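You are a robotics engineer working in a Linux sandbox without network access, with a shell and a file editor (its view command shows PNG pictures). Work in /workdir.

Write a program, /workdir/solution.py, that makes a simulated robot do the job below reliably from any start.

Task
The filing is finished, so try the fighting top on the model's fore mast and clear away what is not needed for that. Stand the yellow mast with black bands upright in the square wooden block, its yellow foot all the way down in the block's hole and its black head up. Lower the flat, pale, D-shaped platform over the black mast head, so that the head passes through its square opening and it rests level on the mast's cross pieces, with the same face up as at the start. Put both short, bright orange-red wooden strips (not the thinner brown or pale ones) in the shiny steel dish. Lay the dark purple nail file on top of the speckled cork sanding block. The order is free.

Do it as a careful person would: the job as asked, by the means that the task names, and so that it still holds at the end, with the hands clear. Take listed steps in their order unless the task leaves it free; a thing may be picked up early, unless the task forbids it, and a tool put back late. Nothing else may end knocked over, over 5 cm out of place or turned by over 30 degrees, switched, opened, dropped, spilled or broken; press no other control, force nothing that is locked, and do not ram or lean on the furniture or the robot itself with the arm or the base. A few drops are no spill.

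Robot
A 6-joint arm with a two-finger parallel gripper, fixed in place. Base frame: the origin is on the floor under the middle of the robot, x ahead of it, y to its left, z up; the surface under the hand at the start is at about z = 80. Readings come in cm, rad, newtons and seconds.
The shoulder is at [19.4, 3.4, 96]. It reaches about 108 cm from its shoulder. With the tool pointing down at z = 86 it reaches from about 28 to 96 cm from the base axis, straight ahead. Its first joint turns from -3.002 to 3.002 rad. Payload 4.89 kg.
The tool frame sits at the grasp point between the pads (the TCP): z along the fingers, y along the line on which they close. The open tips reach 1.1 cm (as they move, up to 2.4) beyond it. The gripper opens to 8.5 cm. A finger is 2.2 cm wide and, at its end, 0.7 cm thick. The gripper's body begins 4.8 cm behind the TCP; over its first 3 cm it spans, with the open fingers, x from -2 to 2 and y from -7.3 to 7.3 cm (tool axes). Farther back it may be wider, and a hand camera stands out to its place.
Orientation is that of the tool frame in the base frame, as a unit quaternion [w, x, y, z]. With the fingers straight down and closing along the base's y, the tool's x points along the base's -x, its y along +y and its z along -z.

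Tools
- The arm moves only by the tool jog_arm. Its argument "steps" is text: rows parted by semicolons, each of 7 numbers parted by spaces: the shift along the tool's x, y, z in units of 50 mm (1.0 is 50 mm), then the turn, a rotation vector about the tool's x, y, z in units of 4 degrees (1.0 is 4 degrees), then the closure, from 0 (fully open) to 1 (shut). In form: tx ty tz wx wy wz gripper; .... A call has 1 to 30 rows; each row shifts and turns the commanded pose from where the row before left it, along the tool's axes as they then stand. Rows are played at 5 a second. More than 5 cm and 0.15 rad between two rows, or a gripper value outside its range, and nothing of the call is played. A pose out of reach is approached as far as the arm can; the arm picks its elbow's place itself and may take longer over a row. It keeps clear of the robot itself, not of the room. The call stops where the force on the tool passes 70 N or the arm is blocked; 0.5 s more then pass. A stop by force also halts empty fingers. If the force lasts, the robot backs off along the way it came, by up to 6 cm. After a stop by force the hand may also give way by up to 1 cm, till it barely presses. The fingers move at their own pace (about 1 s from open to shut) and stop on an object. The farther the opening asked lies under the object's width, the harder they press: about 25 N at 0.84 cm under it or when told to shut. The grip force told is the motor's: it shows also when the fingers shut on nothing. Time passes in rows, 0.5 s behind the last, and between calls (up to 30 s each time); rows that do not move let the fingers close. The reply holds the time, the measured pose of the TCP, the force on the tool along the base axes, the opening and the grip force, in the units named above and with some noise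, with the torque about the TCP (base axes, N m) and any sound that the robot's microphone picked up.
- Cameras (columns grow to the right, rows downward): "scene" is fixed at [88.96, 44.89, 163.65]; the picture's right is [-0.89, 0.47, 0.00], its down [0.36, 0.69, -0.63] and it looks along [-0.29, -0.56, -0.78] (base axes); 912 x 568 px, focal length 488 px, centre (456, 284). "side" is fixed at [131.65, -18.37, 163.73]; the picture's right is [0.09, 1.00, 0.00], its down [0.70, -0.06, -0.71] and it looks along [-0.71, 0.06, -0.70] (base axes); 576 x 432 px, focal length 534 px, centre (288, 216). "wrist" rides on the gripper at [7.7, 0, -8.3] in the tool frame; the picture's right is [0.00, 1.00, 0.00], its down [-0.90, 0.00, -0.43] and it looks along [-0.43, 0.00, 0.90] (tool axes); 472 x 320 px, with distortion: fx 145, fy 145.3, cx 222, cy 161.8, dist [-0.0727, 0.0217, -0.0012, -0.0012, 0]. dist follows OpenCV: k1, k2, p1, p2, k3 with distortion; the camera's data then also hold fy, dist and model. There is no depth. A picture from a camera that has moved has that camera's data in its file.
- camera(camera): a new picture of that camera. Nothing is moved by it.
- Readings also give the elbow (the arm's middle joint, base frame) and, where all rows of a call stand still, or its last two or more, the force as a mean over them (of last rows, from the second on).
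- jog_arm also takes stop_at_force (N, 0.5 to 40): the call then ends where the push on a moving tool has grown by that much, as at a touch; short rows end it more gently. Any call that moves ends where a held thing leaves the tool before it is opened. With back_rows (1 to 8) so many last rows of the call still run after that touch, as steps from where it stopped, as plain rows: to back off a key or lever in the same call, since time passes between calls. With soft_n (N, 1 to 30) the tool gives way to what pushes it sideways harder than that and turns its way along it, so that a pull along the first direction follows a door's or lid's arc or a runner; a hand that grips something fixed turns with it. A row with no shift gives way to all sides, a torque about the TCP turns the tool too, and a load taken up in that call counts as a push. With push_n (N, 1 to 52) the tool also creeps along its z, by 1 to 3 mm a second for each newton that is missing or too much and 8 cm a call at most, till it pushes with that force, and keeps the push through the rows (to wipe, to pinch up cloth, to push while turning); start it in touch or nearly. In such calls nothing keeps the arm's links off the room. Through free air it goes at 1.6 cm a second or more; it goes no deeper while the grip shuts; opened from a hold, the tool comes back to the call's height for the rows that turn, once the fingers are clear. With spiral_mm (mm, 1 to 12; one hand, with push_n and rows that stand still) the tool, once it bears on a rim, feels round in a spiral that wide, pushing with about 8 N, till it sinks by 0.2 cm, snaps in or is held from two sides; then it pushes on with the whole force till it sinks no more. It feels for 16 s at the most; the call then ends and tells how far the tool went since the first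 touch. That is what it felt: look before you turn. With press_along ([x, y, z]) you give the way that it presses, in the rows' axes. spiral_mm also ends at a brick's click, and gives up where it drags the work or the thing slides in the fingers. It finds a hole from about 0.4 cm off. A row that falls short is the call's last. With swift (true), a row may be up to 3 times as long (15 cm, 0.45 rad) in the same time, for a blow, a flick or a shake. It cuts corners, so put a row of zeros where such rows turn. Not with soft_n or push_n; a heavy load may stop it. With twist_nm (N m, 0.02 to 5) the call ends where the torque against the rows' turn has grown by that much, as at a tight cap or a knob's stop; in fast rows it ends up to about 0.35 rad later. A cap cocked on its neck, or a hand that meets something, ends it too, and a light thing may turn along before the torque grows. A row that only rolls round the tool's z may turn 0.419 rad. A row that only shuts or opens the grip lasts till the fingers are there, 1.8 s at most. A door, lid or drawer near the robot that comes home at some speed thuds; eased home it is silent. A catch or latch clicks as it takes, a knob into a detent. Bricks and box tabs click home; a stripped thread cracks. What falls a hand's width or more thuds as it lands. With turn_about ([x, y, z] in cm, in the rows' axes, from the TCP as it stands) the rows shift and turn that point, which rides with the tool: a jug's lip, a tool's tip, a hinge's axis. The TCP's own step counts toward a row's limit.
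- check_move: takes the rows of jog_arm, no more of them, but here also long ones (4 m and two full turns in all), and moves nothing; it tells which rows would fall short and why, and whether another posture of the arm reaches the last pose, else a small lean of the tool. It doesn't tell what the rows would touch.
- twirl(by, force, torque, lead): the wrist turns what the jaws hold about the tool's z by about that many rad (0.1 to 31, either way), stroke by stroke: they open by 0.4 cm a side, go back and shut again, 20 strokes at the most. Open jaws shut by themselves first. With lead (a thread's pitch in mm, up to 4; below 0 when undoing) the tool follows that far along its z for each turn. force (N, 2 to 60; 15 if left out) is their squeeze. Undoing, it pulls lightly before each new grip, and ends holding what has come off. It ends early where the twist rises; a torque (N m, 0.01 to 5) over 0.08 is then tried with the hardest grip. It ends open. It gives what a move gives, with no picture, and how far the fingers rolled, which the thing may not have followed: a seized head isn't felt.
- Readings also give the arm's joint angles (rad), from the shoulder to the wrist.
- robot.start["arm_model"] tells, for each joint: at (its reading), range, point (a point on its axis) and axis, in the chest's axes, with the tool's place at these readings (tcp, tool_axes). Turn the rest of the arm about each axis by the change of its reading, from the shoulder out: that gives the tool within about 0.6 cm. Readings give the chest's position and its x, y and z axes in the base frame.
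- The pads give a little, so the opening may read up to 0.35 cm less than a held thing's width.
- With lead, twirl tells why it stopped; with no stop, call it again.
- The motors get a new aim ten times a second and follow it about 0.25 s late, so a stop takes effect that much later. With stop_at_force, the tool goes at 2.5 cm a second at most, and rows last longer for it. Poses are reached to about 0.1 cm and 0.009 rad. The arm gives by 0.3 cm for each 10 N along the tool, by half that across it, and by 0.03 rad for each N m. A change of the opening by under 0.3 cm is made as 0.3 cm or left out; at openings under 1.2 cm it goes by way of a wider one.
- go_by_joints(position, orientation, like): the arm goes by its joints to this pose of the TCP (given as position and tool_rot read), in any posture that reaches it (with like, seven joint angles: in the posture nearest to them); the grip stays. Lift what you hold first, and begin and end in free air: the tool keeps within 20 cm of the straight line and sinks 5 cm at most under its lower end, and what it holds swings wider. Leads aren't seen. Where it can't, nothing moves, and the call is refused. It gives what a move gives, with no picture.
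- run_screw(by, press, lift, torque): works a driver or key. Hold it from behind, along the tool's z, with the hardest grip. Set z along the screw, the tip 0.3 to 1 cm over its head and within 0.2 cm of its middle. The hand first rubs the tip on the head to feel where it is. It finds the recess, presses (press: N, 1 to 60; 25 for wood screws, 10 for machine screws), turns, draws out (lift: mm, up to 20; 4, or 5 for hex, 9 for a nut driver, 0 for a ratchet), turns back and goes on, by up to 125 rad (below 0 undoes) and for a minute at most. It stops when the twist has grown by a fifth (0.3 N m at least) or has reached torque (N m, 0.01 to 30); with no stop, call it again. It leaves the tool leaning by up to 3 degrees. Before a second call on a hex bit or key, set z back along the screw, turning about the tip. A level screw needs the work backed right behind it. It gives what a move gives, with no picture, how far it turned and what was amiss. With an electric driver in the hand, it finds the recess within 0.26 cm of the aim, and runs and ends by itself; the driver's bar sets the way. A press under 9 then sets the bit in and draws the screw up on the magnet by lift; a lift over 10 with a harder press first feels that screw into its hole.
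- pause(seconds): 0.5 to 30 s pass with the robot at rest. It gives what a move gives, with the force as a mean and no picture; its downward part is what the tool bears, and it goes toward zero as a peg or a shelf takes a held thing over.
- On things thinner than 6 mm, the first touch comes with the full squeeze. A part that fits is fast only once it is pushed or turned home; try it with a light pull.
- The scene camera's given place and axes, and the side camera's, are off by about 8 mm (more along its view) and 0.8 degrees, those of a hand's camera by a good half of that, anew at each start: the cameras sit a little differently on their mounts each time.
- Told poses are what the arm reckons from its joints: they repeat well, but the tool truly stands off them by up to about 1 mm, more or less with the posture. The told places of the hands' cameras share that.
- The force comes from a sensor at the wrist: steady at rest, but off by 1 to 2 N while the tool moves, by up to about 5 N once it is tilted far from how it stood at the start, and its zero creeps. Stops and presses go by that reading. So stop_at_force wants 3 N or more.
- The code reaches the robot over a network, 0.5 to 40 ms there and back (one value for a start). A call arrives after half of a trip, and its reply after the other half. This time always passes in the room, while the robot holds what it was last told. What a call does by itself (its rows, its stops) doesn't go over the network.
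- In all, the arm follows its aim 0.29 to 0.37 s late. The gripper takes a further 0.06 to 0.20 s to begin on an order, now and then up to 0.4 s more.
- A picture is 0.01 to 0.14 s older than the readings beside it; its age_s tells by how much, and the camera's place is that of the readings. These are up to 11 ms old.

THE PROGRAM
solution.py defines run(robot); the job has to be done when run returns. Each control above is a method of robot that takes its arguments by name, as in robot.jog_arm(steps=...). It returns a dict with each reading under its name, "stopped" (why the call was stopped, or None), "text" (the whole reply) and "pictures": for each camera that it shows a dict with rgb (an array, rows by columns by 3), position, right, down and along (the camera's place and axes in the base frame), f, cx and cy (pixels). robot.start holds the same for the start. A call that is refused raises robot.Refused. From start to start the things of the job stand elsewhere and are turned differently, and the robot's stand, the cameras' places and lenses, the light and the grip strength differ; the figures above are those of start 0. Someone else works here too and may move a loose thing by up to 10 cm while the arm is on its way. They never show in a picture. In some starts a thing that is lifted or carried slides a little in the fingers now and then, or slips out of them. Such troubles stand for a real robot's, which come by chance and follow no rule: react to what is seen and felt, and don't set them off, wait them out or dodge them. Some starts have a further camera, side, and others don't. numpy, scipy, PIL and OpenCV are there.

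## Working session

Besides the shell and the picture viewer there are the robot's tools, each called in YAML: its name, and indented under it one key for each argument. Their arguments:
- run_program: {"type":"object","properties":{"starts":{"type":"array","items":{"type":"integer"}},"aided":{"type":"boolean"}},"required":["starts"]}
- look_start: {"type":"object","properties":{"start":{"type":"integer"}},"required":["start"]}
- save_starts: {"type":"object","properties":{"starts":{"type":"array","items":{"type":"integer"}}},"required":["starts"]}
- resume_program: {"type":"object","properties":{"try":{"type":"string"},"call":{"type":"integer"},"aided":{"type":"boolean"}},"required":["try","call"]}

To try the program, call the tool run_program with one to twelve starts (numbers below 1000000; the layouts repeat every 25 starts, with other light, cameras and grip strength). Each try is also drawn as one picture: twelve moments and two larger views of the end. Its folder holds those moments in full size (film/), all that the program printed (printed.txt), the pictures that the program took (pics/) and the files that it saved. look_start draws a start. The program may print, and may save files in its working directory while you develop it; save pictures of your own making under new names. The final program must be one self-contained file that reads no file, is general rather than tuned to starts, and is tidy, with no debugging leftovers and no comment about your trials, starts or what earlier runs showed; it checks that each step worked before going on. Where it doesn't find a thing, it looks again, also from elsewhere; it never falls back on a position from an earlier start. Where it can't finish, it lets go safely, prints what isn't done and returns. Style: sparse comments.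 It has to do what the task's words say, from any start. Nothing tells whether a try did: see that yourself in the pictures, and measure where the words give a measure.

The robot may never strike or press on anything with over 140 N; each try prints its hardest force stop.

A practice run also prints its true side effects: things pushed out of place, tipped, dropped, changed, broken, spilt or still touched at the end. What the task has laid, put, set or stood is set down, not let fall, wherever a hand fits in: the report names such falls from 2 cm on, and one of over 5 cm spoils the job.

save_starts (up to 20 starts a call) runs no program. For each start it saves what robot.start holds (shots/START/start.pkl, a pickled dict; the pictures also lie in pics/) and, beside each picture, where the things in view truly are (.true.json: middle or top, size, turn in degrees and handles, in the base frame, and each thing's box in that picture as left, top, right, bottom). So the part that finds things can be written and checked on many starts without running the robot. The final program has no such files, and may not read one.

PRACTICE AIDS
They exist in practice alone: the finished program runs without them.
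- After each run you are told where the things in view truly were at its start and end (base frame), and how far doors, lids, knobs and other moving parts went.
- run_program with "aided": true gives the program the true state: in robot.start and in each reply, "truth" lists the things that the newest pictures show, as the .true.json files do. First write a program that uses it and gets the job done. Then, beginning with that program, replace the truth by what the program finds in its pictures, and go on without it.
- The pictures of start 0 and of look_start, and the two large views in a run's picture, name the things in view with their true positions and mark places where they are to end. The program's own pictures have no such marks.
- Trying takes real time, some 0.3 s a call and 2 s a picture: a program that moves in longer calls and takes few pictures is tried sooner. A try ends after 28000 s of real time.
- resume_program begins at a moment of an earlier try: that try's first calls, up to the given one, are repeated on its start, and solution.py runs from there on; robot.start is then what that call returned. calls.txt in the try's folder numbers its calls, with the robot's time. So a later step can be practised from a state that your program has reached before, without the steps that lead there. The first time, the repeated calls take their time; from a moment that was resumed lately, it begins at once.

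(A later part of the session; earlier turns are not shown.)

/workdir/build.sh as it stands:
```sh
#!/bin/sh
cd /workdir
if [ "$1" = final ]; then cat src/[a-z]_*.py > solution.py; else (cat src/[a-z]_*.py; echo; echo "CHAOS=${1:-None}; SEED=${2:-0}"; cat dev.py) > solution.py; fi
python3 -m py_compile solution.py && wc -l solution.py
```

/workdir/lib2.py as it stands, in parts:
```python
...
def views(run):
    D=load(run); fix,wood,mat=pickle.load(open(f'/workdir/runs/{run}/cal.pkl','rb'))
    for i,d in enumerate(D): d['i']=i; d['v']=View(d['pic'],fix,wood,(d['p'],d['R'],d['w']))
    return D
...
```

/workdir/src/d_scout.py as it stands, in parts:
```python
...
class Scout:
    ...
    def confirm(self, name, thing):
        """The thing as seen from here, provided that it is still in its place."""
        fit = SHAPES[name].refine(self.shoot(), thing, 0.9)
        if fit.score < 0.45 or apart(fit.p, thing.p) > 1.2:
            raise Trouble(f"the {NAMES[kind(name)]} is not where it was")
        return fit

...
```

```bash
cd /workdir && cat src/e_job.py
```

```text
Grasp = namedtuple("Grasp", "along turn pitch width opening cost")


def grasps(*kinds):
    """Grasps across a lying thing, from either side and at several pitches, for kinds (along, turn, width, opening, cost)."""
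    return [Grasp(along, turn + flip, pitch, width, opening, cost + 2 * abs(pitch))
            for along, turn, width, opening, cost in kinds for flip in (0, np.pi) for pitch in (0, -0.3, 0.35, 0.7)]


GRASPS = {
    "strip": grasps(*[(x, 0, STRIP[1], 1.7, 0.15 * abs(x)) for x in (0, 0.8, -0.8, 1.6, -1.6)]),
    "file": grasps(*[(x, 0, FILE[1], 2.9, 0.06 * abs(x)) for x in np.arange(-8, 8.5, 1)]),
    "top": grasps((0, np.pi / 2, TOP[0], 6.8, 0), (1.0, 0, TOP[1], 8.15, 1.5)),
    "mast": grasps(*[(x, 0, 2 * MAST_RADIUS, 3.0, 0.06 * abs(x + 8)) for x in (-10, -8, -6, -4)]),
}
STANDING_GRASP = Grasp(0, 0, MAST_ANGLE - MAST_TILT, 2 * MAST_RADIUS, 3.4, 0)


def grasp_pose(name, thing, grasp):
    """The pose at which the open finger tips touch what the thing lies on."""
    R = thing.axes() @ facing(grasp.turn, grasp.pitch)
    spot = thing.p + thing.axes() @ (grasp.along, 0, -SHAPES[name].rise)
    return spot - R @ (-PAD_HALF * np.sign(grasp.pitch), 0, tip_reach(grasp.opening)), R


def footprint(grasp):
    """Where the fingers come down and close, with a margin, in the thing's frame."""
    inner, outer = grasp.width / 2 + 0.4, grasp.opening / 2 + FINGER + 0.25
    pads = np.concatenate([patch(-PAD_HALF - 0.3, PAD_HALF + 0.3, s * inner, s * outer, 15, 7) for s in (1, -1)])
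    return (pads + (PAD_HALF * np.sign(grasp.pitch), 0, 0)) @ rot(grasp.turn * UP).T + (grasp.along, 0, 0)


def mast_in(block):
    """Points on the mast as it will stand in the block."""
    foot = block.p - HOLE[1] * UP
    return foot + np.concatenate([OUTLINES["upright"][1:], arc(3.8, 8) + MAST_TREES * UP])


class Job:
    def __init__(self, robot):
        self.arm = Arm(robot)
        self.scout = Scout(self.arm)
        self.failed = []
        self.source = None
        self.dish_view = None
        self.slips, self.nudges = [], []
        self.laid = self.standing = self.seat = None
        self.seated = False

    def failures(self, thing):
        return [grasp for grasp, spot in self.failed if apart(spot, thing.p) < 2]

    def choose_grasp(self, name, thing, view, options):
        """The grasp whose fingers come down most freely, and for which the arm has room."""
        scout, costs = self.scout, []
        ground = "green" if scout.on_mat(thing.p) else "wood"
        for grasp in options:
            p, R = grasp_pose(name, thing, grasp)
            pads = thing.p + (footprint(grasp) - SHAPES[name].rise * UP) @ thing.axes().T
            clutter = 1 - chart([view] + scout.views, ground, pads, 0.9).mean()
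            failures = sum(0.5 * (used == grasp) + 0.7 * (abs(used.along - grasp.along) < 0.5) for used in self.failures(thing))
            awkward = abs(wrap(thing.yaw + grasp.turn - bearing(self.arm.model.base - p)))
            costs.append(grasp.cost + 10 * clutter + 6 * scout.intrusion(name, p, R, grasp.opening) + failures + 0.05 * awkward)
        for k in np.argsort(costs):
            p, R = grasp_pose(name, thing, options[k])
            if min(self.arm.room(p, R), self.arm.room(p + 6 * UP, R)) >= ROOM:
                return options[k]
        raise Blocked(f"the {NAMES[kind(name)]} is out of reach")

    def pick(self, name, thing, view, options=None):
        grasp = self.choose_grasp(name, thing, view, options or GRASPS[kind(name)])
        self.failed.append((grasp, thing.p))
        self.grip(name, thing, grasp)
        self.failed.pop()
        self.arm.move(self.arm.p + 3 * UP)

    def grip(self, name, thing, grasp, height=5.0, depth=0.8):
        """Come down on a thing from a height, feel as far as depth for what it lies on, and close on it."""
        arm = self.arm
        p, R = grasp_pose(name, thing, grasp)
        arm.open_to(grasp.opening)
        arm.travel(p + height * UP, R)
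        if arm.move(p + HOVER * UP, step=0.5, guard=4):
            raise Trouble(f"something is in the way of the {NAMES[kind(name)]}")
        thing = self.scout.confirm(name, thing)
        p, R = grasp_pose(name, thing, grasp)
        name = kind(name)
        arm.move(p + HOVER * UP, R)
        touched = arm.lower(p[2] - depth, slow=depth + 0.6)
        if arm.true_p[2] > p[2] + 1.0:
            raise Trouble(f"something is in the way of the {NAMES[name]}")
        middle = thing.p + touched * (arm.true_p[2] - p[2]) * UP
        if touched:
            arm.move(arm.p + (tip_reach(grasp.width) - tip_reach(arm.width) - PRELOAD) * UP)
        arm.shut()
        if not -0.35 < arm.width - grasp.width < 0.25:
            arm.open_to(grasp.opening)
            raise Trouble(f"the fingers missed the {NAMES[name]}")
        self.source = (name, arm.p, arm.R)
        arm.load = Load(name, R.T @ (middle - arm.true_p) * (1, 0, 1), R.T @ thing.axes())
        arm.gripped = arm.width

    def draw(self, spot, way):
        """Bring the shut finger tips down to a spot, or onto what lies there, and draw them sideways."""
        arm = self.arm
        toward = bearing(arm.model.base - spot)
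        R = facing(toward + wrap(bearing(way) + np.pi / 2 - toward, np.pi))
        arm.shut()
        arm.reach([(spot + (tip_reach(0) + 4) * UP, R)])
        arm.lower(spot[2] + tip_reach(0))
        arm.move(arm.p + way, step=0.4, guard=12)
        arm.move(arm.p + 4 * UP)

    def hover(self, places, height=HOVER):
        """Carry the load over the first of the places (p, yaw) that the arm can serve, and return that."""
        load = self.arm.load
        places = [place for place in places if self.arm.posture(*load.pose(*place)) is not None]
        return places[self.arm.reach(load.pose(p + height * UP, yaw) for p, yaw in places)]

    def set_down(self, p, yaw, slack=1.2):
        """Lower the load until it rests at p, and let go."""
        arm = self.arm
        goal, R = arm.load.pose(p, yaw)
        arm.move(at_height(goal, arm.p[2]), R)
        start = arm.p
        if not arm.lower(goal[2] - slack, slow=slack + 0.6) or arm.true_p[2] > goal[2] + slack:
            arm.move(start)
            raise Trouble(f"the {NAMES[arm.load.name]} did not come to rest where it should")
        arm.open_to(arm.width + 0.9)
        arm.move(at_height(arm.p, max(start[2], arm.p[2] + 3)))

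    def park(self, size, yaws, handy):
        """Lay the load on a free spot where handy(thing) holds."""
        name = self.arm.load.name
        for yaw in yaws:
            for spot in self.scout.free_spots(size, yaw):
                middle = OUTLINES[name].mean(0) * (1, 1, 0)
                thing = self.scout.rest(name, Thing(spot - rot(yaw * UP) @ middle, yaw, 1))
                if handy(thing) and self.arm.room(*self.arm.load.pose(thing.p, yaw)) >= ROOM:
                    self.set_down(*self.hover([(thing.p, yaw)]))
                    self.scout.known[name] = thing
                    return
        self.put_back()
        raise Blocked(f"no free place for the {NAMES[name]}")

    def put_back(self):
        """Lay the load down where it came from."""
        if self.arm.load:
            _, p, R = self.source
            self.arm.travel(p + 4 * UP, R)
            self.arm.lower(p[2] - 1.0, slow=1.6)
            self.arm.open_to(self.arm.width + 0.9)
            self.arm.move(self.arm.p + 4 * UP)

    def inward(self, p, yaws):
        """The load's yaws, those first that turn the camera toward the robot."""
        toward = bearing(self.arm.model.base - p)
        return sorted(yaws, key=lambda yaw: abs(wrap(bearing(self.arm.load.pose(p, yaw)[1][:, 0]) - toward)))

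    def strips_cleared(self):
        dish, self.dish_view = self.scout.locate("dish")
        return count_strips(self.dish_view, dish) >= 2 and strip_on_rim(self.dish_view, dish) is None

    def take_strip(self, dish):
        """Take a strip, first one that slipped; or, where the fingers can't get round it, make way for them."""
        scout = self.scout
        place, found = next(((place, found) for place in self.slips if (found := scout.find_fallen_strip(place, dish))), (None, None))
        out = strip_on_rim(self.dish_view, dish)
        if not found and out is not None and self.nudges.count("rim") < 2:
            self.nudges.append("rim")
            return self.draw(dish.p + 8.2 * out + 0.15 * UP, -4.8 * out)
        name, strip, view = found or ("strip", *scout.locate("strip", lambda strip: apart(strip.p, dish.p) > DISH[0] - 0.7))
        if apart(strip.p, dish.p) < DISH[0] + 2.2 and "dish" not in self.nudges:
            self.nudges.append("dish")
            shift = min(3.3, DISH[0] + 2.9 - apart(strip.p, dish.p))
            return self.draw(at_height(dish.p, BENCH + DISH_FLOOR + 1.0), (3.8 + shift) * unit(at_height(dish.p - strip.p, 0)))
        if len(self.failures(strip)) >= 2:
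            self.failed = []
            way = max(arc(3, 12), key=lambda way: max(
                chart([view], ground, grid(strip.p + way, (3.2, 2), 0.3, strip.yaw)).mean() for ground in ("wood", "green")))
            return self.draw(strip.p + 0.12 * way - 0.4 * UP, way)
        self.pick(name, strip, view)
        self.slips = [other for other in self.slips if other is not place]
        return None

    def clear_strip(self):
        scout = self.scout
        if self.arm.load:
            dish, view = scout.locate("dish")
        else:
            dish, view = scout.known["dish"], self.dish_view
            self.take_strip(dish)
        if not self.arm.load:
            return
        floor = at_height(dish.p, BENCH + DISH_FLOOR + SHAPES["strip"].rise)
        places = [(floor + side * heading(yaw + np.pi / 2), yaw)
                  for yaw in self.inward(floor, np.radians(np.arange(0, 360, 10))) for side in (1.2, -1.2)]
        needed = patch(-STRIP[0] / 2, STRIP[0] / 2, -1.6, 1.6, 20, 17)
        places.sort(key=lambda place: int(chart([view], "strip", place[0] + needed @ rot(place[1] * UP).T).sum() / 4))
        p, yaw = self.hover(places, DISH[1] - DISH_FLOOR + HOVER)
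        self.set_down(p + scout.confirm("dish", dish).p - dish.p, yaw)
        scout.known.pop("strip", None)

    def file_laid(self):
        if not self.laid:
            return False
        found = SHAPES["laid file"].find(self.scout.look_at("laid file", self.laid), self.laid.p, 12, self.laid.p[2])
        self.laid = found[0] if found else None
        return bool(found)

    def lay_file(self):
        scout = self.scout
        scout.locate("cork")
        if not self.arm.load:
            self.pick("file", *scout.locate("file"))
        cork, rise = scout.known["cork"], SHAPES["file"].rise * UP
        _, yaw = self.hover([(cork.p + rise, yaw) for yaw in self.inward(cork.p, (cork.yaw, cork.yaw + np.pi))])
        middle = (cork.p + scout.confirm("cork", cork).p) / 2 + rise
        self.set_down(middle, yaw)
        self.laid = scout.known["file"] = Thing(middle, yaw, 1)

    def clear_way_for_top(self, block):
        """Move the platform first if the standing mast would bar the arm from it."""
        def handy(top, room=2 * ROOM):
            poses = [grasp_pose("top", top, grasp) for grasp in GRASPS["top"] if grasp.cost == 0]
            return any(self.arm.room(*pose, obstacle=mast_in(block)) > room for pose in poses)

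        with suppress(Missing, Blocked):
            top, view = self.scout.locate("top")
            if not handy(top, ROOM):
                self.pick("top", top, view)
                self.park((10.5, 10.5), self.inward(top.p, self.scout.mat.yaw + np.pi / 2 * np.arange(4)), handy)

    def take_mast(self):
        """Grip the mast near its foot, slantwise, so that a turn of the hand stands it up."""
        arm, scout = self.arm, self.scout

        def handy(mast):
            p, R = grasp_pose("mast", mast, STANDING_GRASP)
            flat = abs(mast.slope) < 0.06 and mast.p[2] < scout.rest("mast", mast).p[2] + 0.5
            free = not scout.intrusion("mast", p, R, STANDING_GRASP.opening + 1)
            return flat and free and min(arm.room(p, R), arm.room(p + 6 * UP, R)) >= ROOM

        mast, view = scout.locate("mast")
        if not handy(mast):
            scout.views = scout.sweep(BENCH_LOOKS) or scout.views
            self.pick("mast", mast, view)
            self.park((MAST_LENGTH + 3, 9), scout.mat.yaw + np.pi / 2 * np.array([0, 2, 1, 3]), handy)
            mast, view = scout.locate("mast")
        self.pick("mast", mast, view, [STANDING_GRASP])
        arm.load = Load("upright", arm.load.points[0], facing(0, -MAST_ANGLE).T)

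    def come_to_block(self):
        """Hold the mast upright over the block. Returns the block, turned to the side that the camera is on."""
        arm, scout = self.arm, self.scout
        block = scout.known["block"]

        def merit(yaw):
            room = min(arm.room(*arm.load.pose(block.p + shift, yaw)) for shift in (4 * UP, -HOLE[1] * UP, 7 * heading(yaw)))
            return min(room, 2 * ROOM) - abs(np.cos(yaw - bearing(arm.model.base - block.p)))

        for _ in range(4):
            yaws = sorted(block.yaw + np.pi / 2 * np.arange(4), key=merit, reverse=True)
            _, yaw = self.hover([(block.p - 2.2 * heading(yaw), yaw) for yaw in yaws], 4)
            view = scout.shoot()
            found = SHAPES["block"].find(view, block.p, 12, block.p[2])
            seen = square_block(view, found[0]) if found else scout.locate("block")[0]
            block, last = seen._replace(yaw=yaw + wrap(seen.yaw - yaw, np.pi / 2)), block
            scout.known["block"] = block
            if found and apart(block.p, last.p) < 1.0 and abs(block.yaw - yaw) < 0.1:
                return block
        raise Trouble("the wooden block can't be made out")

    def sight_foot(self, block):
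        """Touch the mast down beside and behind the hole, to set it straight and see where its foot is. Returns the block."""
        arm = self.arm
        for side, limit in ((np.pi / 2, 2.6), (np.pi, 0.6), (np.pi, 0.6), (np.pi, 0.6)):
            p, R = arm.load.pose(block.p + 2.2 * heading(block.yaw + side), block.yaw)
            arm.move(p + 1.5 * UP, R)
            if not arm.lower(p[2] - 1.5, slow=3.0):
                raise Trouble("the mast's foot did not meet the block")
            view = self.scout.shoot()
            fit = SHAPES["block"].refine(view, block)
            if fit.score < 0.5 or apart(fit.p, block.p) > 0.8:
                raise Trouble("the wooden block is not where it was")
            block = block._replace(p=square_block(view, fit).p)
            foot = foot_on_block(view, at_height(arm.true_p + arm.true_R @ arm.load.origin, block.p[2]), block.yaw, limit)
            origin = arm.true_R.T @ (foot - arm.true_p)
            lean = (origin - arm.load.origin) @ arm.load.axes[:, 0] / MAST_GRIP
            leans = abs(lean) > 0.025
            arm.load = Load("upright", origin, arm.load.axes @ rot([0, -lean * leans, 0]))
            if side == np.pi and not leans:
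                return block
            arm.move(arm.p + 1.5 * UP)
        raise Trouble("the mast does not stay straight in the fingers")

    def feel_for_hole(self, block, probes=9):
        """Dab the foot where the hole most likely is, learning from each miss. True once it goes in."""
        arm = self.arm
        axes = rot(block.yaw * UP)
        offsets = grid(np.zeros(3), 0.4, 0.01)
        belief = np.exp(-0.5 * ((offsets / (0.08, 0.06, 1)) ** 2).sum(-1))
        slack = HOLE[0] / 2 - MAST_RADIUS
        lag = at_height(arm.p + arm.R @ arm.load.origin - arm.true_p - arm.true_R @ arm.load.origin, 0)
        for _ in range(probes):
            arm.move(arm.p + 0.3 * UP)
            aim = offsets.reshape(-1, 3)[gaussian_filter(belief, 3.5).argmax()]
            p, R = arm.load.pose(block.p + axes @ aim + lag, block.yaw)
            arm.move(at_height(p, arm.p[2]), R)
            if not arm.lower(p[2] - 0.45):
                return True
            foot = arm.true_p + arm.true_R @ arm.load.origin
            lag = (lag + at_height(arm.p + arm.R @ arm.load.origin - foot, 0)) / 2
            tried = np.all(np.abs(offsets - (foot - block.p) @ axes)[..., :2] < 0.9 * slack, -1)
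            belief *= 1 - 0.92 * gaussian_filter(tried.astype(float), 1)
        arm.move(arm.p + 1.5 * UP)
        return False

    def seat_mast(self, block):
        """Push the mast down, let go and see by its bands that it is home."""
        arm = self.arm
        bottom = block.p - HOLE[1] * UP
        goal = arm.load.pose(bottom, block.yaw)[0]
        arm.lower(goal[2] - 0.4, guard=6)
        if arm.true_p[2] > goal[2] + HOLE[1] - 1.0:
            raise Trouble("the mast sticks in the mouth of the hole")
        for _ in range(3):
            gripping = arm.p
            arm.open_to(STANDING_GRASP.opening)
            arm.obstacle = mast_in(block)
            arm.move(gripping + 7 * heading(block.yaw) + 2 * UP)
            view = self.scout.shoot()
            shift, _ = band_shift(view, bottom, UP, MAST_BANDS[:4])
            if abs(shift) < 0.35 and band_shift(view, bottom, UP, MAST_BANDS[:1])[1] > 0.1:
                self.standing = block
                del self.scout.known["mast"]
                return
            arm.move(gripping)
            arm.shut()
            arm.lower(arm.p[2] - 2.0, guard=12)
        arm.open_to(STANDING_GRASP.opening)
        arm.move(arm.p + 7 * heading(block.yaw) + 2 * UP)
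        raise Trouble("the mast is not all the way down")

    def stand_mast(self):
        arm, scout = self.arm, self.scout
        if not arm.load:
            if arm.obstacle is not None:
                scout.locate("mast")
                arm.obstacle = self.standing = self.seat = None
            self.clear_way_for_top(scout.locate("block")[0])
            self.take_mast()
        # The round shaft may have rolled in the fingers, and the square foot with it.
        for roll in (0, 0.08, -0.08):
            block = self.sight_foot(self.come_to_block())
            if self.feel_for_hole(block._replace(yaw=block.yaw + roll)):
                return self.seat_mast(block)
        self.put_back()
        raise Trouble("the mast's foot did not find the hole")

    def find_head(self, poses):
        """The standing mast's head, from the first of the poses that shows it."""
        above = at_height(self.standing.p, BENCH + SHAPES["head"].rise)
        for pose in poses:
            with suppress(Blocked):
                self.arm.travel(*pose)
                if found := SHAPES["head"].find(self.scout.shoot(), above, 3, above[2]):
                    return found[0]
        return None

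    def over_mast(self, height, back):
        inward = bearing(self.arm.model.base - self.standing.p)
        return at_height(self.standing.p - back * heading(inward), BENCH + SHAPES["head"].rise + height), facing(inward)

    def mast_stands(self):
        if not self.standing:
            return False
        return bool(self.top_on_mast() or self.find_head(self.over_mast(7, back) for back in (6.5, 8.0, 5.0)))

    def top_on_mast(self):
        """The platform, if it is seen to lie round the mast's head."""
        if not self.seat:
            return None
        shape = SHAPES["top"]
        self.arm.open_to(JAW)
        for back in (4, 0):
            self.arm.travel(*self.over_mast(7, back))
            view = self.scout.shoot()
            fits = [shape.refine(view, self.seat)] + shape.find(view, self.seat.p, 2, self.seat.p[2], 1)
            fit = max(fits, key=lambda fit: fit.score)
            if fit.score > 0.5 and apart(fit.p, self.seat.p) < 1.6:
                return fit
        return None

    def top_fitted(self):
        return self.seated and bool(self.top_on_mast())

    def leave_mat(self, top):
        """Carry the platform low until it is clear of the small things on the mat."""
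        toward = MAT[1] / 2 + 7 - self.scout.from_mat(top.p)[1]
        if 0 < toward < 25:
            with suppress(Blocked):
                self.hover([(top.p + toward * heading(self.scout.mat.yaw + np.pi / 2), top.yaw)], CRUISE)

    def fit_top(self):
        arm = self.arm
        if not self.standing:
            raise Missing("the mast does not stand")
        if not arm.load:
            if top := self.top_on_mast():
                return self.reseat_top(top)
            top, view = self.scout.locate("top")
            self.pick("top", top, view)
            self.leave_mat(top)
        trees = self.standing.p + (MAST_TREES - HOLE[1] + SHAPES["top"].rise) * UP
        over = trees + (MAST_LENGTH - MAST_TREES + 4) * UP
        square = self.inward(trees, self.standing.yaw + np.pi * np.arange(2))
        yaw = next(yaw for yaw in square + [yaw + np.pi / 2 for yaw in square]
                   if all(arm.posture(*arm.load.pose(p, yaw)) is not None for p in (trees, over)))
        ahead = unit(at_height(arm.load.pose(over, yaw)[1][:, 0], 0))
        head = self.find_head(arm.load.pose(over - back * ahead, yaw) for back in (6.0, 8.0, 4.5))
        if not head:
            raise Trouble("the mast's head can't be made out")
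        self.seat, self.seated = Thing(at_height(head.p, trees[2]), yaw, 1), False
        arm.move(*arm.load.pose(at_height(head.p, over[2] - 2), yaw))
        self.set_down(self.seat.p, yaw, 0.8)
        self.seated = True
        arm.move(arm.p + 3 * UP)

    def reseat_top(self, top):
        """Take the platform where it slipped onto the cross pieces, and set it down squarely."""
        arm = self.arm
        self.seated = True
        grasps = [grasp for grasp in GRASPS["top"] if grasp.cost == 0 and arm.posture(*grasp_pose("top", top, grasp)) is not None]
        if grasps:
            try:
                self.grip("top", top, grasps[0], height=10, depth=0.0)
                arm.move(arm.p + 1.2 * UP)
                self.set_down(self.seat.p, top.yaw - wrap(top.yaw - self.seat.yaw, np.pi / 2), 0.8)
            finally:
                if not arm.load:
                    arm.move(at_height(arm.p, top.p[2] + 12))

    def recover(self, trouble):
        """Rise clear; after a slip, note where to look first."""
        arm = self.arm
        if isinstance(trouble, Dropped):
            name = self.source[0]
            self.scout.known[name] = Thing(trouble.place, 0.0, 0)
            self.scout.fallen.add(name)
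            if name == "strip":
                self.slips.insert(0, trouble.place)
        if not isinstance(trouble, (Blocked, Missing)):
            with suppress(Trouble):
                arm.move(arm.within_reach(arm.p + 4 * UP, arm.R))

    def attempt(self, done, act):
        """Work at a step until it is seen to be done. Returns whether work was needed, and the trouble if it failed."""
        patience, worked, last, stuck = 12, False, None, 0
        while patience > 0:
            try:
                if stuck >= 3:
                    self.put_back()
                if not self.arm.load:
                    stuck = 0
                    self.arm.open_to(JAW)
                    if done():
                        return worked, None
                worked, patience = True, patience - 1
                act()
            except Trouble as trouble:
                patience -= 5 if isinstance(trouble, Missing) else 0.5
                last, stuck = trouble, stuck + 1
                self.recover(trouble)
        with suppress(Trouble):
            self.put_back()
        return worked, last or Trouble("it did not stay so")

    def run(self):
        """Do the steps, then go over them again until none needs work. Returns what is left undone."""
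        steps = {"put both strips in the dish": (self.strips_cleared, self.clear_strip),
                 "lay the nail file on the sanding block": (self.file_laid, self.lay_file),
                 "stand the mast in its block": (self.mast_stands, self.stand_mast),
                 "fit the platform on the mast": (self.top_fitted, self.fit_top)}
        self.scout.get_bearings()
        for _ in range(3):
            results = {name: self.attempt(*step) for name, step in steps.items()}
            if not any(worked for worked, _ in results.values()):
                break
        return [f"{name} ({trouble})" for name, (_, trouble) in results.items() if trouble]


def run(robot):
    job = Job(robot)
    try:
        undone = job.run()
    except (Trouble, robot.Refused) as trouble:
        undone = [f"the rest of the job ({trouble})"]
        with suppress(Trouble, robot.Refused):
            job.put_back()
    for step in undone:
        print("Not done:", step)
    if not undone:
        print("Done.")
```

```bash
cd /workdir && cat dev.py && cat pv.py && cat seg.py && cat t46.py && cat notable.py && cat lib2.py && ls runs
```

```text
import pickle, time, functools, traceback
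_LOG=open('dbg.txt','w'); _depth=[0]
def _say(*a): print(' '*_depth[0]+' '.join(str(x) for x in a),file=_LOG,flush=True)
np.set_printoptions(precision=2,suppress=True,linewidth=200)
_TN={'fore mast':'mast','mast block socket':'block','fighting top':'top','notched trestletree':'strip','nail file':'file','sanding block':'cork','parts dish':'dish','mast crosstrees':'head'}
class Rec:
    def __init__(s,robot):
        s.r=robot; s.start=robot.start; s.log=[]; s.last=robot.start; s.stack=[]; s.Refused=robot.Refused; s.T={}; s.n=0; s.job=None; s.note(robot.start.get('truth',[]))
    def note(s,tr):
        new={}
        for t in tr:
            if t['name'] in _TN: new.setdefault(_TN[t['name']],[]).append((np.array(t.get('centre',t.get('top')),float),t['yaw'],t.get('tilt')))
        for n,ts in new.items():
            for t in ts:
                if n!='head' and n in s.T and min(np.linalg.norm(t[0]-o[0]) for o in s.T[n])>0.35:
                    a=s.job.arm; held=a.load and a.load.name.replace('upright','mast')==n and np.linalg.norm(t[0]-a.true_p)<14
                    if held:
                        c=a.load.points.mean(0); _say('~held',n,'err',a.true_R.T@(t[0]-a.true_p)-c,'tilt',t[2],'yaw',t[1])
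                    else: _say('~MOVED',n,t[0],t[1],t[2])
            if len(ts)>=len(s.T.get(n,[])): s.T[n]=ts
            else: k=np.argmin([np.linalg.norm(ts[0][0]-q[0]) for q in s.T[n]]); s.T[n][k]=ts[0]
    def chaos(s,k):
        a=s.job.arm
        if not hasattr(s,'plan'):
            g=np.random.default_rng(int(np.asarray(s.start['pictures']['wrist']['rgb'],int).sum())+SEED)
            s.plan={n:[int(g.integers(lo,hi)) for _ in range(c)] for n,(c,lo,hi) in CHAOS.items()}; s.rows=0; _say('PLAN',s.plan)
        if not a.load: s.rows=0; return None
        n=a.load.name.replace('upright','mast'); rows=k['steps'].split(';')
        if not s.plan.get(n) or 'stop_at_force' in k: return None
        j=max(0,s.plan[n][0]-s.rows); s.rows+=len(rows)
        if j>=len(rows) or j>24: return None
        s.plan[n].pop(0); c=max(0,1-(a.width+1.6)/JAW)
        rows=rows[:j]+[' '.join(r.split()[:6])+f' {c}' for r in rows[j:j+3]]+[f'0 0 0 0 0 0 {c}']*2
        s.r.jog_arm(steps=';'.join(rows)); o=s.r.jog_arm(steps='0 0 0 0 0 0 1;0 0 0 0 0 0 1'); s.n+=1
        _say('~FORCED',n,o['position'])
        if o['grip_width']<0.55*a.gripped: o['stopped']='the held thing left the tool'
        else: o['stopped']='forced'
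        return o
    def jog_arm(s,**k):
        o=(CHAOS and s.chaos(k)) or s.r.jog_arm(**k); s.last=o; s.n+=1
        _say('.jog',s.n,k['steps'].count(';')+1,k.get('stop_at_force',''),'t',o['time_s'],o['position'],'F',o['contact_force'],'w',o['grip_width'],(o['stopped'] or '')[:70])
        snd=[l for l in o['text'].split('\n') if 'sound' in l or 'thud' in l or 'hear' in l]
        if snd: _say('~SOUND',snd)
        return o
    def camera(s,**k):
        o=s.r.camera(**k); s.n+=1; s.log.append(('/'.join(s.stack),k['camera'],o,{a:b for a,b in s.last.items() if a not in('pictures','truth')})); _say('.pic',len(s.log)-1); s.note(o.get('truth',[])); return o
def _show(r,name,rec):
    name=name.split()[-1] if name else name
    if isinstance(r,Thing):
        s=f'{r.p} {np.degrees(r.yaw):.1f} s{r.score:.2f}'+(f' slope {np.degrees(r.slope):.1f}' if r.slope else '')
        if name in rec.T:
            t=min(rec.T[name],key=lambda t:apart(t[0],r.p)); p=t[0]+(heading(r.yaw)*7.32 if name=='mast' else 0)
            s+=f' ERR {((r.p-p)@rot(r.yaw*UP))[:2]} {np.degrees(wrap(r.yaw-np.radians(t[1]),np.pi/2)):.1f}'
        return s
    if isinstance(r,Grasp): return 'Grasp'+str(np.array(r))
    if isinstance(r,list) and r and isinstance(r[0],Thing): return ' | '.join(f'{t.p[:2].round(0)} {t.score:.2f}' for t in r[:5])
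    if isinstance(r,(tuple,list)): return '('+', '.join(_show(x,name,rec) for x in r[:4])+')'
    if isinstance(r,View): return ''
    if isinstance(r,(float,np.floating)): return f'{r:.3f}'
    return str(r)
def _wrap(owner,fn,rec,kind=None,quiet=False):
    f=owner[fn] if isinstance(owner,dict) else getattr(owner,fn)
    @functools.wraps(f)
    def g(*a,**k):
        name=kind or next((x for x in a if isinstance(x,str)),'strip' if 'fallen' in fn else '')
        if not quiet: _say('>',fn,name if not kind else '',f'#{rec.n} t{rec.last["time_s"]:.0f}')
        rec.stack.append(fn+(' '+name if name and not kind else '')); _depth[0]+=1
        try: r=f(*a,**k)
        except Exception as e:
            _depth[0]-=1; rec.stack.pop()
            if not getattr(e,'told',0): e.told=1; _say('!!',fn,type(e).__name__,e)
            raise
        _depth[0]-=1; rec.stack.pop()
        if r is not None or quiet: _say('=',fn,name if not kind else '',_show(r,name,rec))
        return r
    if isinstance(owner,dict): owner[fn]=g
    else: setattr(owner,fn,g)
_run=run
def run(robot):
    rec=Rec(robot); G=globals()
    for fn in 'draw pick grip reseat_top set_down park put_back clear_strip lay_file stand_mast fit_top take_mast seat_mast feel_for_hole'.split(): _wrap(Job,fn,rec)
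    for fn in 'strips_cleared file_laid mast_stands top_fitted top_on_mast choose_grasp'.split(): _wrap(Job,fn,rec,quiet=True)
    for fn,k in (('come_to_block','block'),('sight_foot','block'),('find_head','head')): _wrap(Job,fn,rec,k,True)
    for fn in 'leads inspect confirm find_fallen_strip'.split(): _wrap(Scout,fn,rec,quiet=True)
    for fn in 'sweep'.split(): _wrap(Scout,fn,rec)
    for fn in 'count_strips calibrate find_mat foot_on_block band_shift'.split(): _wrap(G,fn,rec,quiet=True)
    init=Job.__init__
    def init2(s,r): init(s,r); rec.job=s
    Job.__init__=init2
    try: _run(rec)
    except Exception: _say(traceback.format_exc()); raise
    finally:
        _say('END t',rec.last['time_s'],'calls',rec.n,'cpu',round(time.process_time()))
        pickle.dump(rec.log,open('log.pkl','wb')); pickle.dump((rec.job.scout.fix,rec.job.scout.wood,tuple(rec.job.scout.mat)),open('cal.pkl','wb'))
# usage: pv.py run:pic[:name[:half]] ...   crops round the true place of a thing
from lib2 import *
ims=[]; C={}
for a in sys.argv[1:]:
    run,i,*r=a.split(':'); run=run.replace('s','_start'); D=C.get(run) or C.setdefault(run,views(run)); d=D[int(i)]; v=d['v']
    if not r: ims.append(cv2.resize(v.rgb[:,76:396],(400,400),interpolation=cv2.INTER_CUBIC)); continue
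    size=int(r[1]) if len(r)>1 else 70
    t=min(d['T'][r[0]],key=lambda t:apart(t[0],d['p']) if len(r)<3 else -t[0][2]); x,y=v.pixel(t[0]).astype(int); print(a,d['tag'][-30:],t)
    x,y=np.clip(x,0,471),np.clip(y,0,319)
    ims.append(cv2.resize(np.pad(v.rgb,((size,size),(size,size),(0,0)))[y:y+2*size,x:x+2*size],(400,400),interpolation=cv2.INTER_CUBIC))
save(ims,min(4,len(ims)))
import sys,re
run,a,b=sys.argv[1].replace('s','_start') if '_' not in sys.argv[1] else sys.argv[1],int(sys.argv[2]),int(sys.argv[3]); n=0; full=len(sys.argv)>4; pic=''
for l in open(f'/workdir/runs/{run}/dbg.txt'):
    l=l.strip()
    if l.startswith('.jog'): n=int(l.split()[1])
    if l.startswith('.pic'): pic+=' p'+l.split()[1]; continue
    if a<=n<=b and (full or not l.startswith('.jog')):
        print((pic[-12:]+' ' if pic else '')+re.sub(r'stopped in row (\d+): the force.*','TOUCH',l)[:150])
    if full or not l.startswith('.jog') or n<a: pic=''
from lib2 import *
R=pickle.load(open('dish.pkl','rb')); L=[]
for run,i,ins,dish,pic,hand,(fix,wood) in R:
    v=View(pic,fix,wood,hand); dish=Thing(*dish); L.append((chart([v],'red',dish.p+arc(DISH[0]-0.15,120)).max(),run,i))
print(sorted(L)[-5:])
for i in (23,33):
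    d=views('016_start4')[i]; dish=SHAPES['dish'].refine(d['v'],true(d,'dish')); print(chart([d['v']],'red',dish.p+arc(DISH[0]-0.15,120)).max(),strip_on_rim(d['v'],dish))
for run,I in(('016_start4',(12,15,18,21,22)),('016_start8',(19,20,22,23,25,26,28,29))):
    D=views(run)
    for i in I:
        d=D[i]; d['T']['strip'].sort(key=lambda t:apart(t[0],d['p'])); t=true(d,'strip'); t=t._replace(p=d['T']['strip'][0][0])
        f=SHAPES['strip'].refine(d['v'],t,0.9); print(run,i,f.p-t.p,marks('strip',d['v'],f))
import sys,glob,re
import numpy as np
for pat in sys.argv[1:]:
  for f in sorted(glob.glob(f'/workdir/runs/{pat}*/dbg.txt'),key=lambda f:int(re.search(r'start(\d+)',f).group(1))):
    L=[l.strip() for l in open(f)]; out=[]; n=0; low={}; fmax=0; probes=0; inp=False; park=0; step=''
    for l in L:
        if l.startswith('.jog'):
            n=l.split()[1]; m=re.search(r'F \[(.*?)\]',l); F=np.linalg.norm(eval('['+m.group(1)+']')); fmax=max(fmax,F)
            if inp and ' 3.0 t' in l: probes+=1
            if F>9: out.append(f'#{n} F{F:.0f} {step}')
        if l.startswith('> '): step=' '.join(l.split()[1:3])
        if l.startswith('> feel'): inp=True
        if l.startswith('= feel'): inp=False
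        if l.startswith('> park'): park+=1
        if l.startswith('!!') or l.startswith('~FORCED') or l.startswith('> draw') or l.startswith('> reseat') or l.startswith('> park') or l.startswith('> put_back') or l.startswith('~MOVED') and 'Dropped' in ''.join(out[-2:]) or l.startswith('Traceback') or (l.startswith('= inspect') and 'None' in l): out.append(f'#{n} [{step}] '+l[:110])
        m=re.match(r'~held (\w+) err \[(.*?)\] tilt (\d+)',l)
        if m:
            e=np.array(m.group(2).split(),float)
            if np.linalg.norm(e)>(0.7 if m.group(1)=='mast' else 0.45) or 2<int(m.group(3))<83: out.append(f'#{n} '+l)
        m=re.match(r'= (inspect|confirm|come_to_block|sight_foot|find_head) (\w*).* s(\d\.\d\d)',l)
        if m: k=m.group(1)[:4]+m.group(2); low[k]=min(low.get(k,1),float(m.group(3)))
        if l.startswith('= calibrate'): cal=l.split()[-1]
    print(f.split('/')[-2],L[-1],'cal',cal[:-1],'probes',probes,'park',park,'Fmax %.0f'%fmax,'low',{k:v for k,v in low.items() if v<0.75})
    for o in out[:int(__import__('os').environ.get('N',22))]: print('    ',o)
import pickle,glob,time,sys
exec(''.join(open(f).read() for f in sorted(glob.glob('/workdir/src/[a-z]_*.py'))))
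from data import load
from PIL import Image
np.set_printoptions(precision=2,suppress=True,linewidth=200)
def views(run):
    D=load(run); fix,wood,mat=pickle.load(open(f'/workdir/runs/{run}/cal.pkl','rb'))
    for i,d in enumerate(D): d['i']=i; d['v']=View(d['pic'],fix,wood,(d['p'],d['R'],d['w']))
    return D
def save(ims,k,name='v/a.png'):
    ims=[np.clip(i,0,255).astype(np.uint8) for i in ims]; ims=[np.dstack([i]*3) if i.ndim==2 else i for i in ims]
    while len(ims)%k: ims.append(ims[0]*0)
    Image.fromarray(np.vstack([np.hstack(ims[i:i+k]) for i in range(0,len(ims),k)])).save('/workdir/'+name)
def true(d,name):
    p,a,_=d['T'][name][0]
    if name=='mast': p=p+heading(a)*7.32
    return Thing(at_height(p,(80.3 if name in('strip','file','top') else 80)+SHAPES[name].rise),a,1)
def marks(name,v,t): return SHAPES[name].rate(v,np.array([[*t.p,t.yaw,t.slope]])).ravel()
002_start0
003_start0
004_start0
005_start0
006_start1
006_start7
007_start2
007_start3
007_start4
007_start5
007_start6
008_start2
008_start3
008_start4
008_start5
008_start6
009_start0
010_start1
010_start2
010_start3
010_start4
010_start5
010_start6
011_start2
011_start3
011_start4
011_start5
011_start6
011_start7
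011_start8
011_start9
012_start4
012_start5
012_start6
013_start4
013_start7
013_start9
014_start10
014_start2
014_start3
014_start4
014_start5
014_start6
014_start8
014_start9
015_start0
015_start1
015_start11
015_start12
015_start13
015_start14
015_start27
015_start33
015_start34
015_start7
016_start13
016_start2
016_start4
016_start8
```

```bash
cd /workdir && python3 -W ignore pv.py 015s11:18 2>&1 | tail -3
```

```text
(no output)
```

View /workdir/v/a.png

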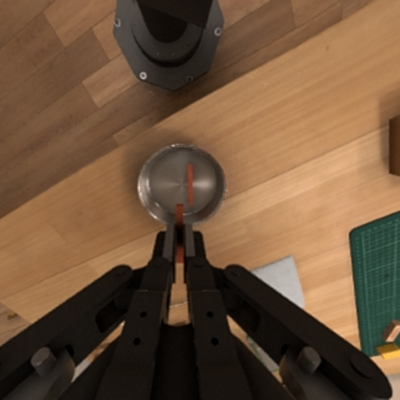

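```bash
cd /workdir && python3 -W ignore t46.py; python3 -W ignore - <<'E'
from lib2 import *
D=views('015_start11'); d=D[18]; print(d['tag'],d['T']['strip'],d['T']['dish'])
E
```

```text
[(np.float32(0.0), '015_start7', 18), (np.float32(0.0), '015_start7', 42), (np.float32(0.023517681), '015_start13', 229), (np.float32(0.049080316), '015_start13', 184), (np.float32(1.0), '015_start11', 18)]
1.0 [ 0.67 -0.74  0.  ]
0.9600089 [ 0.67 -0.74  0.  ]
016_start4 12 [ 0.   -0.15  0.  ] [0.83 0.59 0.64 0.98 0.98 0.98 0.98]
016_start4 15 [-0.04  0.    0.  ] [0.96 0.88 0.92 0.98 0.98 0.98 0.98]
016_start4 18 [-0.07  0.07  0.  ] [0.98 0.96 0.97 0.98 0.98 0.98 0.98]
016_start4 21 [ 0.07 -0.47  0.  ] [0.81 0.49 0.28 0.98 0.98 0.97 0.98]
016_start4 22 [-0.04  0.03  0.  ] [0.98 0.97 0.98 0.98 0.98 0.98 0.98]
016_start8 19 [-0.08  0.    0.  ] [0.97 0.86 0.98 0.98 0.98 0.98 0.98]
016_start8 20 [-0.15 -0.15  0.  ] [0.72 0.83 0.7  0.98 0.73 0.98 0.98]
016_start8 22 [-0.15  0.03  0.  ] [0.96 0.94 0.97 0.98 0.98 0.98 0.98]
016_start8 23 [-0.23  0.08  0.  ] [0.92 0.92 0.33 0.98 0.98 0.98 0.95]
016_start8 25 [-0.07  0.03  0.  ] [0.98 0.93 0.98 0.98 0.98 0.98 0.98]
016_start8 26 [-0.08 -0.07  0.  ] [0.95 0.8  0.52 0.98 0.97 0.98 0.98]
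016_start8 28 [-0.15 -0.04  0.  ] [0.97 0.89 0.98 0.98 0.98 0.98 0.98]
016_start8 29 [-0.15 -0.18  0.  ] [0.51 0.75 0.64 0.98 0.82 0.98 0.98]
clear_strip/inspect dish [(array([ 20.1, -39.8,  81.1]), np.float64(1.9198621771937625), 0), (array([ 19. , -40.5,  91.7]), np.float64(-1.2566370614359172), 0)] [(array([ 19. , -40.1,  81. ]), np.float64(-1.5533430342749532), None)]
```

```bash
cd /workdir && sed -i 's/if fit.score < 0.45 or apart(fit.p, thing.p) > 1.2:/if fit.score < 0.25 or apart(fit.p, thing.p) > 1.2:/' src/d_scout.py && ./build.sh "dict(strip=(2,5,19),file=(1,4,22),mast=(1,3,50),top=(1,3,45))"
```

```text
1644 solution.py
```

run_program:
  starts: [2,4,8,13]
  aided: true

```text
start 2: the program ran to its end; ended at 1393 s after 749 calls; force stops 2, the hardest at 121 N; side effects: none; picture: runs/017_start2/film.png
truly, at the start (base frame, cm): fore mast middle [61.7, -4.8, 81.8], turned 45.0 degrees; mast block socket top [42.4, -28.3, 80.8], turned -135.0 degrees; fighting top middle [76.2, -27.1, 80.5], turned -131.0 degrees; mast crosstrees top [55.0, -11.5, 82.6], turned 45.0 degrees; notched trestletree middle [80.8, -37.9, 80.5], turned -6.0 degrees; parts dish top [25.8, -48.9, 81.0], turned 42.0 degrees; notched trestletree middle [84.4, -41.1, 80.5], turned 28.0 degrees; nail file middle [80.0, -23.5, 80.5], turned -57.0 degrees; sanding block middle [82.7, 6.2, 81.5], turned 162.0 degrees; pin vice middle [78.6, -16.3, 81.0], turned -67.0 degrees; mast holding block middle [42.4, -28.3, 82.1], turned -135.0 degrees; walnut batten middle [69.2, -28.5, 80.4], turned -174.0 degrees; glue tube cap middle [81.8, -15.2, 81.0], turned 174.0 degrees; glue tube middle [81.6, -17.1, 80.7], turned 174.0 degrees; black bottle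 cap middle [82.3, -22.2, 80.7], turned -135.0 degrees; marker cap middle [87.1, -12.6, 80.7], turned 111.0 degrees
truly, at the end (base frame, cm): fore mast middle [42.4, -28.3, 95.5], turned 133.0 degrees; mast block socket top [42.4, -28.3, 80.8], turned -135.0 degrees; fighting top middle [42.5, -28.1, 105.2], turned -138.0 degrees; mast crosstrees top [42.4, -28.3, 105.0], turned 133.0 degrees; notched trestletree middle [25.0, -48.9, 81.1], turned 97.0 degrees; parts dish top [24.1, -49.1, 81.0], turned 43.0 degrees; notched trestletree middle [22.9, -48.9, 81.2], turned -80.0 degrees; nail file middle [83.2, 5.5, 83.2], turned -18.0 degrees; sanding block middle [82.7, 6.2, 81.5], turned 162.0 degrees; mast holding block middle [42.4, -28.3, 82.1], turned -135.0 degrees; walnut batten middle [69.2, -28.5, 80.4], turned -174.0 degrees; empty zip bag middle [69.1, -36.4, 80.4], its own corners [[72.9, -29.5, 80.4], [60.7, -35.3, 80.4], [64.6, -43.6, 80.4], [76.8, -37.9, 80.4]], 100% lying open; drill switch middle [48.4, -70.0, 97.7], turned to -12.0 degrees (shut -12.0, open 12.0)
truly, parts that move: drill switch turns from -12 (shut) to 12 (open) degrees: -12 at the start, -12 to -12 on the way, -12 at the end; drill quill slides from 0 (shut) to 30 (open) mm: -0 at the start, -0 to -0 on the way, -0 at the end; drill feed lever turns from 0 (shut) to 60 (open) degrees: -0 at the start, -0 to -0 on the way, -0 at the end; drill chuck turns from 0 (shut) to 360 (open) degrees: 0 at the start, 0 to 0 on the way, 0 at the end; serving bobbin slides from 0 (shut) to 130 (open) mm: 0 at the start, 0 to 0 on the way, 0 at the end; serving lay shaft turns from 0 (shut) to 360 (open) degrees: -0 at the start, -0 to -0 on the way, -0 at the end; serving crank turns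 from 0 (shut) to 360 (open) degrees: -0 at the start, -0 to -0 on the way, -0 at the end; sanding disc turns from 0 (shut) to 360 (open) degrees: 0 at the start, 0 to 0 on the way, 0 at the end
Not done: lay the nail file on the sanding block (the sanding block was not found)

start 4: the program ran to its end; ended at 517 s after 275 calls; force stops 0; side effects: none; picture: runs/017_start4/film.png
truly, at the start (base frame, cm): fore mast middle [58.1, -1.3, 81.8], turned 45.0 degrees; mast block socket top [38.9, -24.7, 80.8], turned -135.0 degrees; fighting top middle [72.7, -23.5, 80.5], turned -131.0 degrees; mast crosstrees top [51.4, -7.9, 82.6], turned 45.0 degrees; notched trestletree middle [57.5, -53.2, 80.5], turned 83.0 degrees; parts dish top [23.6, -25.9, 81.0], turned -47.0 degrees; notched trestletree middle [79.8, -36.5, 80.5], turned 101.0 degrees; nail file middle [76.4, -20.0, 80.5], turned -57.0 degrees; sanding block middle [83.0, 10.5, 81.5], turned 47.0 degrees; mast holding block middle [38.9, -24.7, 82.1], turned -135.0 degrees; steel parts dish middle [23.6, -25.9, 81.5], turned -47.0 degrees; walnut batten middle [65.7, -25.0, 80.4], turned -174.0 degrees; empty zip bag middle [65.5, -32.9, 80.4], its own corners [[69.3, -26.0, 80.4], [57.1, -31.8, 80.4], [61.1, -40.1, 80.4], [73.2, -34.4, 80.4]], 100% lying open; pin vice middle [75.1, -12.7, 81.0], turned -67.0 degrees
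truly, at the end (base frame, cm): fore mast middle [38.9, -24.7, 95.5], turned -135.0 degrees; mast block socket top [38.9, -24.7, 80.8], turned -135.0 degrees; fighting top middle [38.9, -24.7, 105.2], turned -135.0 degrees; mast crosstrees top [38.9, -24.7, 105.0], turned -135.0 degrees; notched trestletree middle [22.3, -25.7, 81.1], turned 81.0 degrees; parts dish top [23.6, -25.9, 81.0], turned -47.0 degrees; notched trestletree middle [25.2, -26.7, 81.1], turned 55.0 degrees; nail file middle [83.4, 11.2, 83.2], turned 44.0 degrees; sanding block middle [83.0, 10.6, 81.5], turned 47.0 degrees; mast holding block middle [38.9, -24.7, 82.1], turned -135.0 degrees; steel parts dish middle [23.6, -25.9, 81.5], turned -47.0 degrees; walnut batten middle [65.7, -25.0, 80.4], turned -174.0 degrees; empty zip bag middle [65.5, -32.9, 80.4], its own corners [[69.3, -26.0, 80.4], [57.1, -31.8, 80.4], [61.1, -40.1, 80.4], [73.2, -34.4, 80.4]], 100% lying open; drill switch middle [44.8, -66.5, 97.7], turned to -12.0 degrees (shut -12.0, open 12.0)
truly, parts that move: drill switch turns from -12 (shut) to 12 (open) degrees: -12 at the start, -12 to -12 on the way, -12 at the end; drill quill slides from 0 (shut) to 30 (open) mm: -0 at the start, -0 to -0 on the way, -0 at the end; drill feed lever turns from 0 (shut) to 60 (open) degrees: -0 at the start, -0 to -0 on the way, -0 at the end; drill chuck turns from 0 (shut) to 360 (open) degrees: 0 at the start, 0 to 0 on the way, 0 at the end
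Done.

start 8: the program ran to its end; ended at 854 s after 486 calls; force stops 0; side effects: none; picture: runs/017_start8/film.png
truly, at the start (base frame, cm): fore mast middle [61.7, -4.8, 81.8], turned 45.0 degrees; mast block socket top [42.4, -28.3, 80.8], turned -135.0 degrees; fighting top middle [76.2, -27.1, 80.5], turned -131.0 degrees; mast crosstrees top [55.0, -11.5, 82.6], turned 45.0 degrees; notched trestletree middle [70.2, -54.4, 80.5], turned 175.0 degrees; parts dish top [17.7, -56.4, 81.0], turned -110.0 degrees; notched trestletree middle [82.0, -41.4, 80.5], turned -151.0 degrees; nail file middle [79.9, -23.5, 80.5], turned -57.0 degrees; sanding block middle [80.3, 19.8, 81.5], turned 173.0 degrees
truly, at the end (base frame, cm): fore mast middle [43.0, -29.8, 95.5], turned -137.0 degrees; mast block socket top [43.0, -29.8, 80.8], turned -137.0 degrees; fighting top middle [43.1, -30.0, 105.2], turned -137.0 degrees; mast crosstrees top [43.0, -29.8, 105.0], turned -137.0 degrees; notched trestletree middle [70.2, -54.4, 80.5], turned 175.0 degrees; parts dish top [17.7, -56.4, 81.0], turned -110.0 degrees; notched trestletree middle [22.1, -55.3, 83.1], turned 103.0 degrees; nail file middle [80.5, 19.6, 83.2], turned -6.0 degrees; sanding block middle [80.3, 19.8, 81.5], turned 173.0 degrees; mast holding block middle [43.0, -29.8, 82.1], turned -137.0 degrees; drill switch middle [48.4, -70.0, 97.7], turned to -12.0 degrees (shut -12.0, open 12.0); empty zip bag middle [69.1, -36.5, 80.4], its own corners [[72.8, -29.6, 80.4], [60.7, -35.3, 80.4], [64.6, -43.7, 80.4], [76.8, -37.9, 80.4]], 100% lying open; walnut batten middle [69.2, -28.5, 80.4], turned -174.0 degrees
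truly, parts that move: drill switch turns from -12 (shut) to 12 (open) degrees: -12 at the start, -12 to -12 on the way, -12 at the end; drill quill slides from 0 (shut) to 30 (open) mm: -0 at the start, -0 to -0 on the way, -0 at the end; drill feed lever turns from 0 (shut) to 60 (open) degrees: -0 at the start, -0 to -0 on the way, -0 at the end; drill chuck turns from 0 (shut) to 360 (open) degrees: 0 at the start, 0 to 0 on the way, 0 at the end; serving bobbin slides from 0 (shut) to 130 (open) mm: 0 at the start, 0 to 0 on the way, 0 at the end; serving lay shaft turns from 0 (shut) to 360 (open) degrees: -0 at the start, -0 to -0 on the way, -0 at the end; serving crank turns from 0 (shut) to 360 (open) degrees: -0 at the start, -0 to -0 on the way, -0 at the end; vice knob turns from 0 (shut) to 2160 (open) degrees: 0 at the start, 0 to 0 on the way, 0 at the end
Not done: put both strips in the dish (the dish was not found)

start 13: the program ran to its end; ended at 1018 s after 637 calls; force stops 0; side effects: none; picture: runs/017_start13/film.png
truly, at the start (base frame, cm): fore mast middle [54.6, -4.8, 81.8], turned 45.0 degrees; mast block socket top [35.4, -28.3, 80.8], turned -135.0 degrees; fighting top middle [69.1, -27.1, 80.5], turned -131.0 degrees; mast crosstrees top [47.9, -11.5, 82.6], turned 45.0 degrees; notched trestletree middle [50.7, -54.4, 80.5], turned 69.0 degrees; parts dish top [23.1, -45.5, 81.0], turned 12.0 degrees; notched trestletree middle [66.7, -46.3, 80.5], turned 29.0 degrees; nail file middle [72.9, -23.5, 80.5], turned -57.0 degrees; sanding block middle [71.5, 11.7, 81.5], turned -114.0 degrees; pin vice middle [71.6, -16.3, 81.0], turned -67.0 degrees; glue tube cap middle [74.7, -15.2, 81.0], turned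 174.0 degrees; glue tube middle [74.6, -17.1, 80.7], turned 174.0 degrees; marker cap middle [80.0, -12.6, 80.7], turned 111.0 degrees; steel rule middle [80.0, -13.5, 80.3], turned 106.0 degrees; black bottle cap middle [75.3, -22.2, 80.7], turned -135.0 degrees; paper scrap middle [77.3, -21.0, 80.4], its own corners [[76.4, -18.4, 80.3], [73.3, -22.0, 80.3], [79.3, -24.5, 80.4], [80.2, -20.9, 80.6]], 100% lying open
truly, at the end (base frame, cm): fore mast middle [48.3, -18.5, 83.5], turned 45.0 degrees; mast block socket top [35.3, -28.3, 80.8], turned -135.0 degrees; fighting top middle [69.1, -27.1, 80.5], turned -131.0 degrees; mast crosstrees top [54.9, -11.9, 82.5], turned 45.0 degrees; notched trestletree middle [20.2, -45.8, 81.1], turned 110.0 degrees; parts dish top [21.2, -45.5, 81.0], turned 12.0 degrees; notched trestletree middle [22.2, -45.9, 81.1], turned -65.0 degrees; nail file middle [70.8, 11.2, 83.2], turned 65.0 degrees; sanding block middle [71.5, 11.7, 81.5], turned -114.0 degrees; vice knob middle [115.7, 31.4, 83.0], turned to 0.0 degrees (shut 0.0, open 2160.0); pencil middle [100.8, -1.8, 80.4], turned -131.0 degrees; vice jaw middle [120.4, 26.6, 84.4], slid to 0.0 (shut 0.0, open 1.8); sanding disc middle [111.7, -8.5, 88.5], turned to 0.0 degrees (shut 0.0, open 360.0); marker cap middle [80.0, -12.6, 80.7], turned 111.0 degrees; steel rule middle [80.0, -13.5, 80.3], turned 106.0 degrees; sander switch middle [106.7, -15.9, 83.9], turned to -12.0 degrees (shut -12.0, open 12.0)
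truly, parts that move: drill switch turns from -12 (shut) to 12 (open) degrees: -12 at the start, -12 to -12 on the way, -12 at the end; drill quill slides from 0 (shut) to 30 (open) mm: -0 at the start, -0 to -0 on the way, -0 at the end; drill chuck turns from 0 (shut) to 360 (open) degrees: 0 at the start, 0 to 0 on the way, 0 at the end; serving lay shaft turns from 0 (shut) to 360 (open) degrees: -0 at the start, -0 to -0 on the way, -0 at the end; serving bobbin slides from 0 (shut) to 130 (open) mm: 0 at the start, 0 to 0 on the way, 0 at the end; sanding disc turns from 0 (shut) to 360 (open) degrees: 0 at the start, 0 to 0 on the way, 0 at the end; vice knob turns from 0 (shut) to 2160 (open) degrees: 0 at the start, 0 to 0 on the way, 0 at the end; serving crank turns from 0 (shut) to 360 (open) degrees: -0 at the start, -0 to -0 on the way, -0 at the end
Not done: stand the mast in its block (the mast was not found)
Not done: fit the platform on the mast (the mast does not stand)
```

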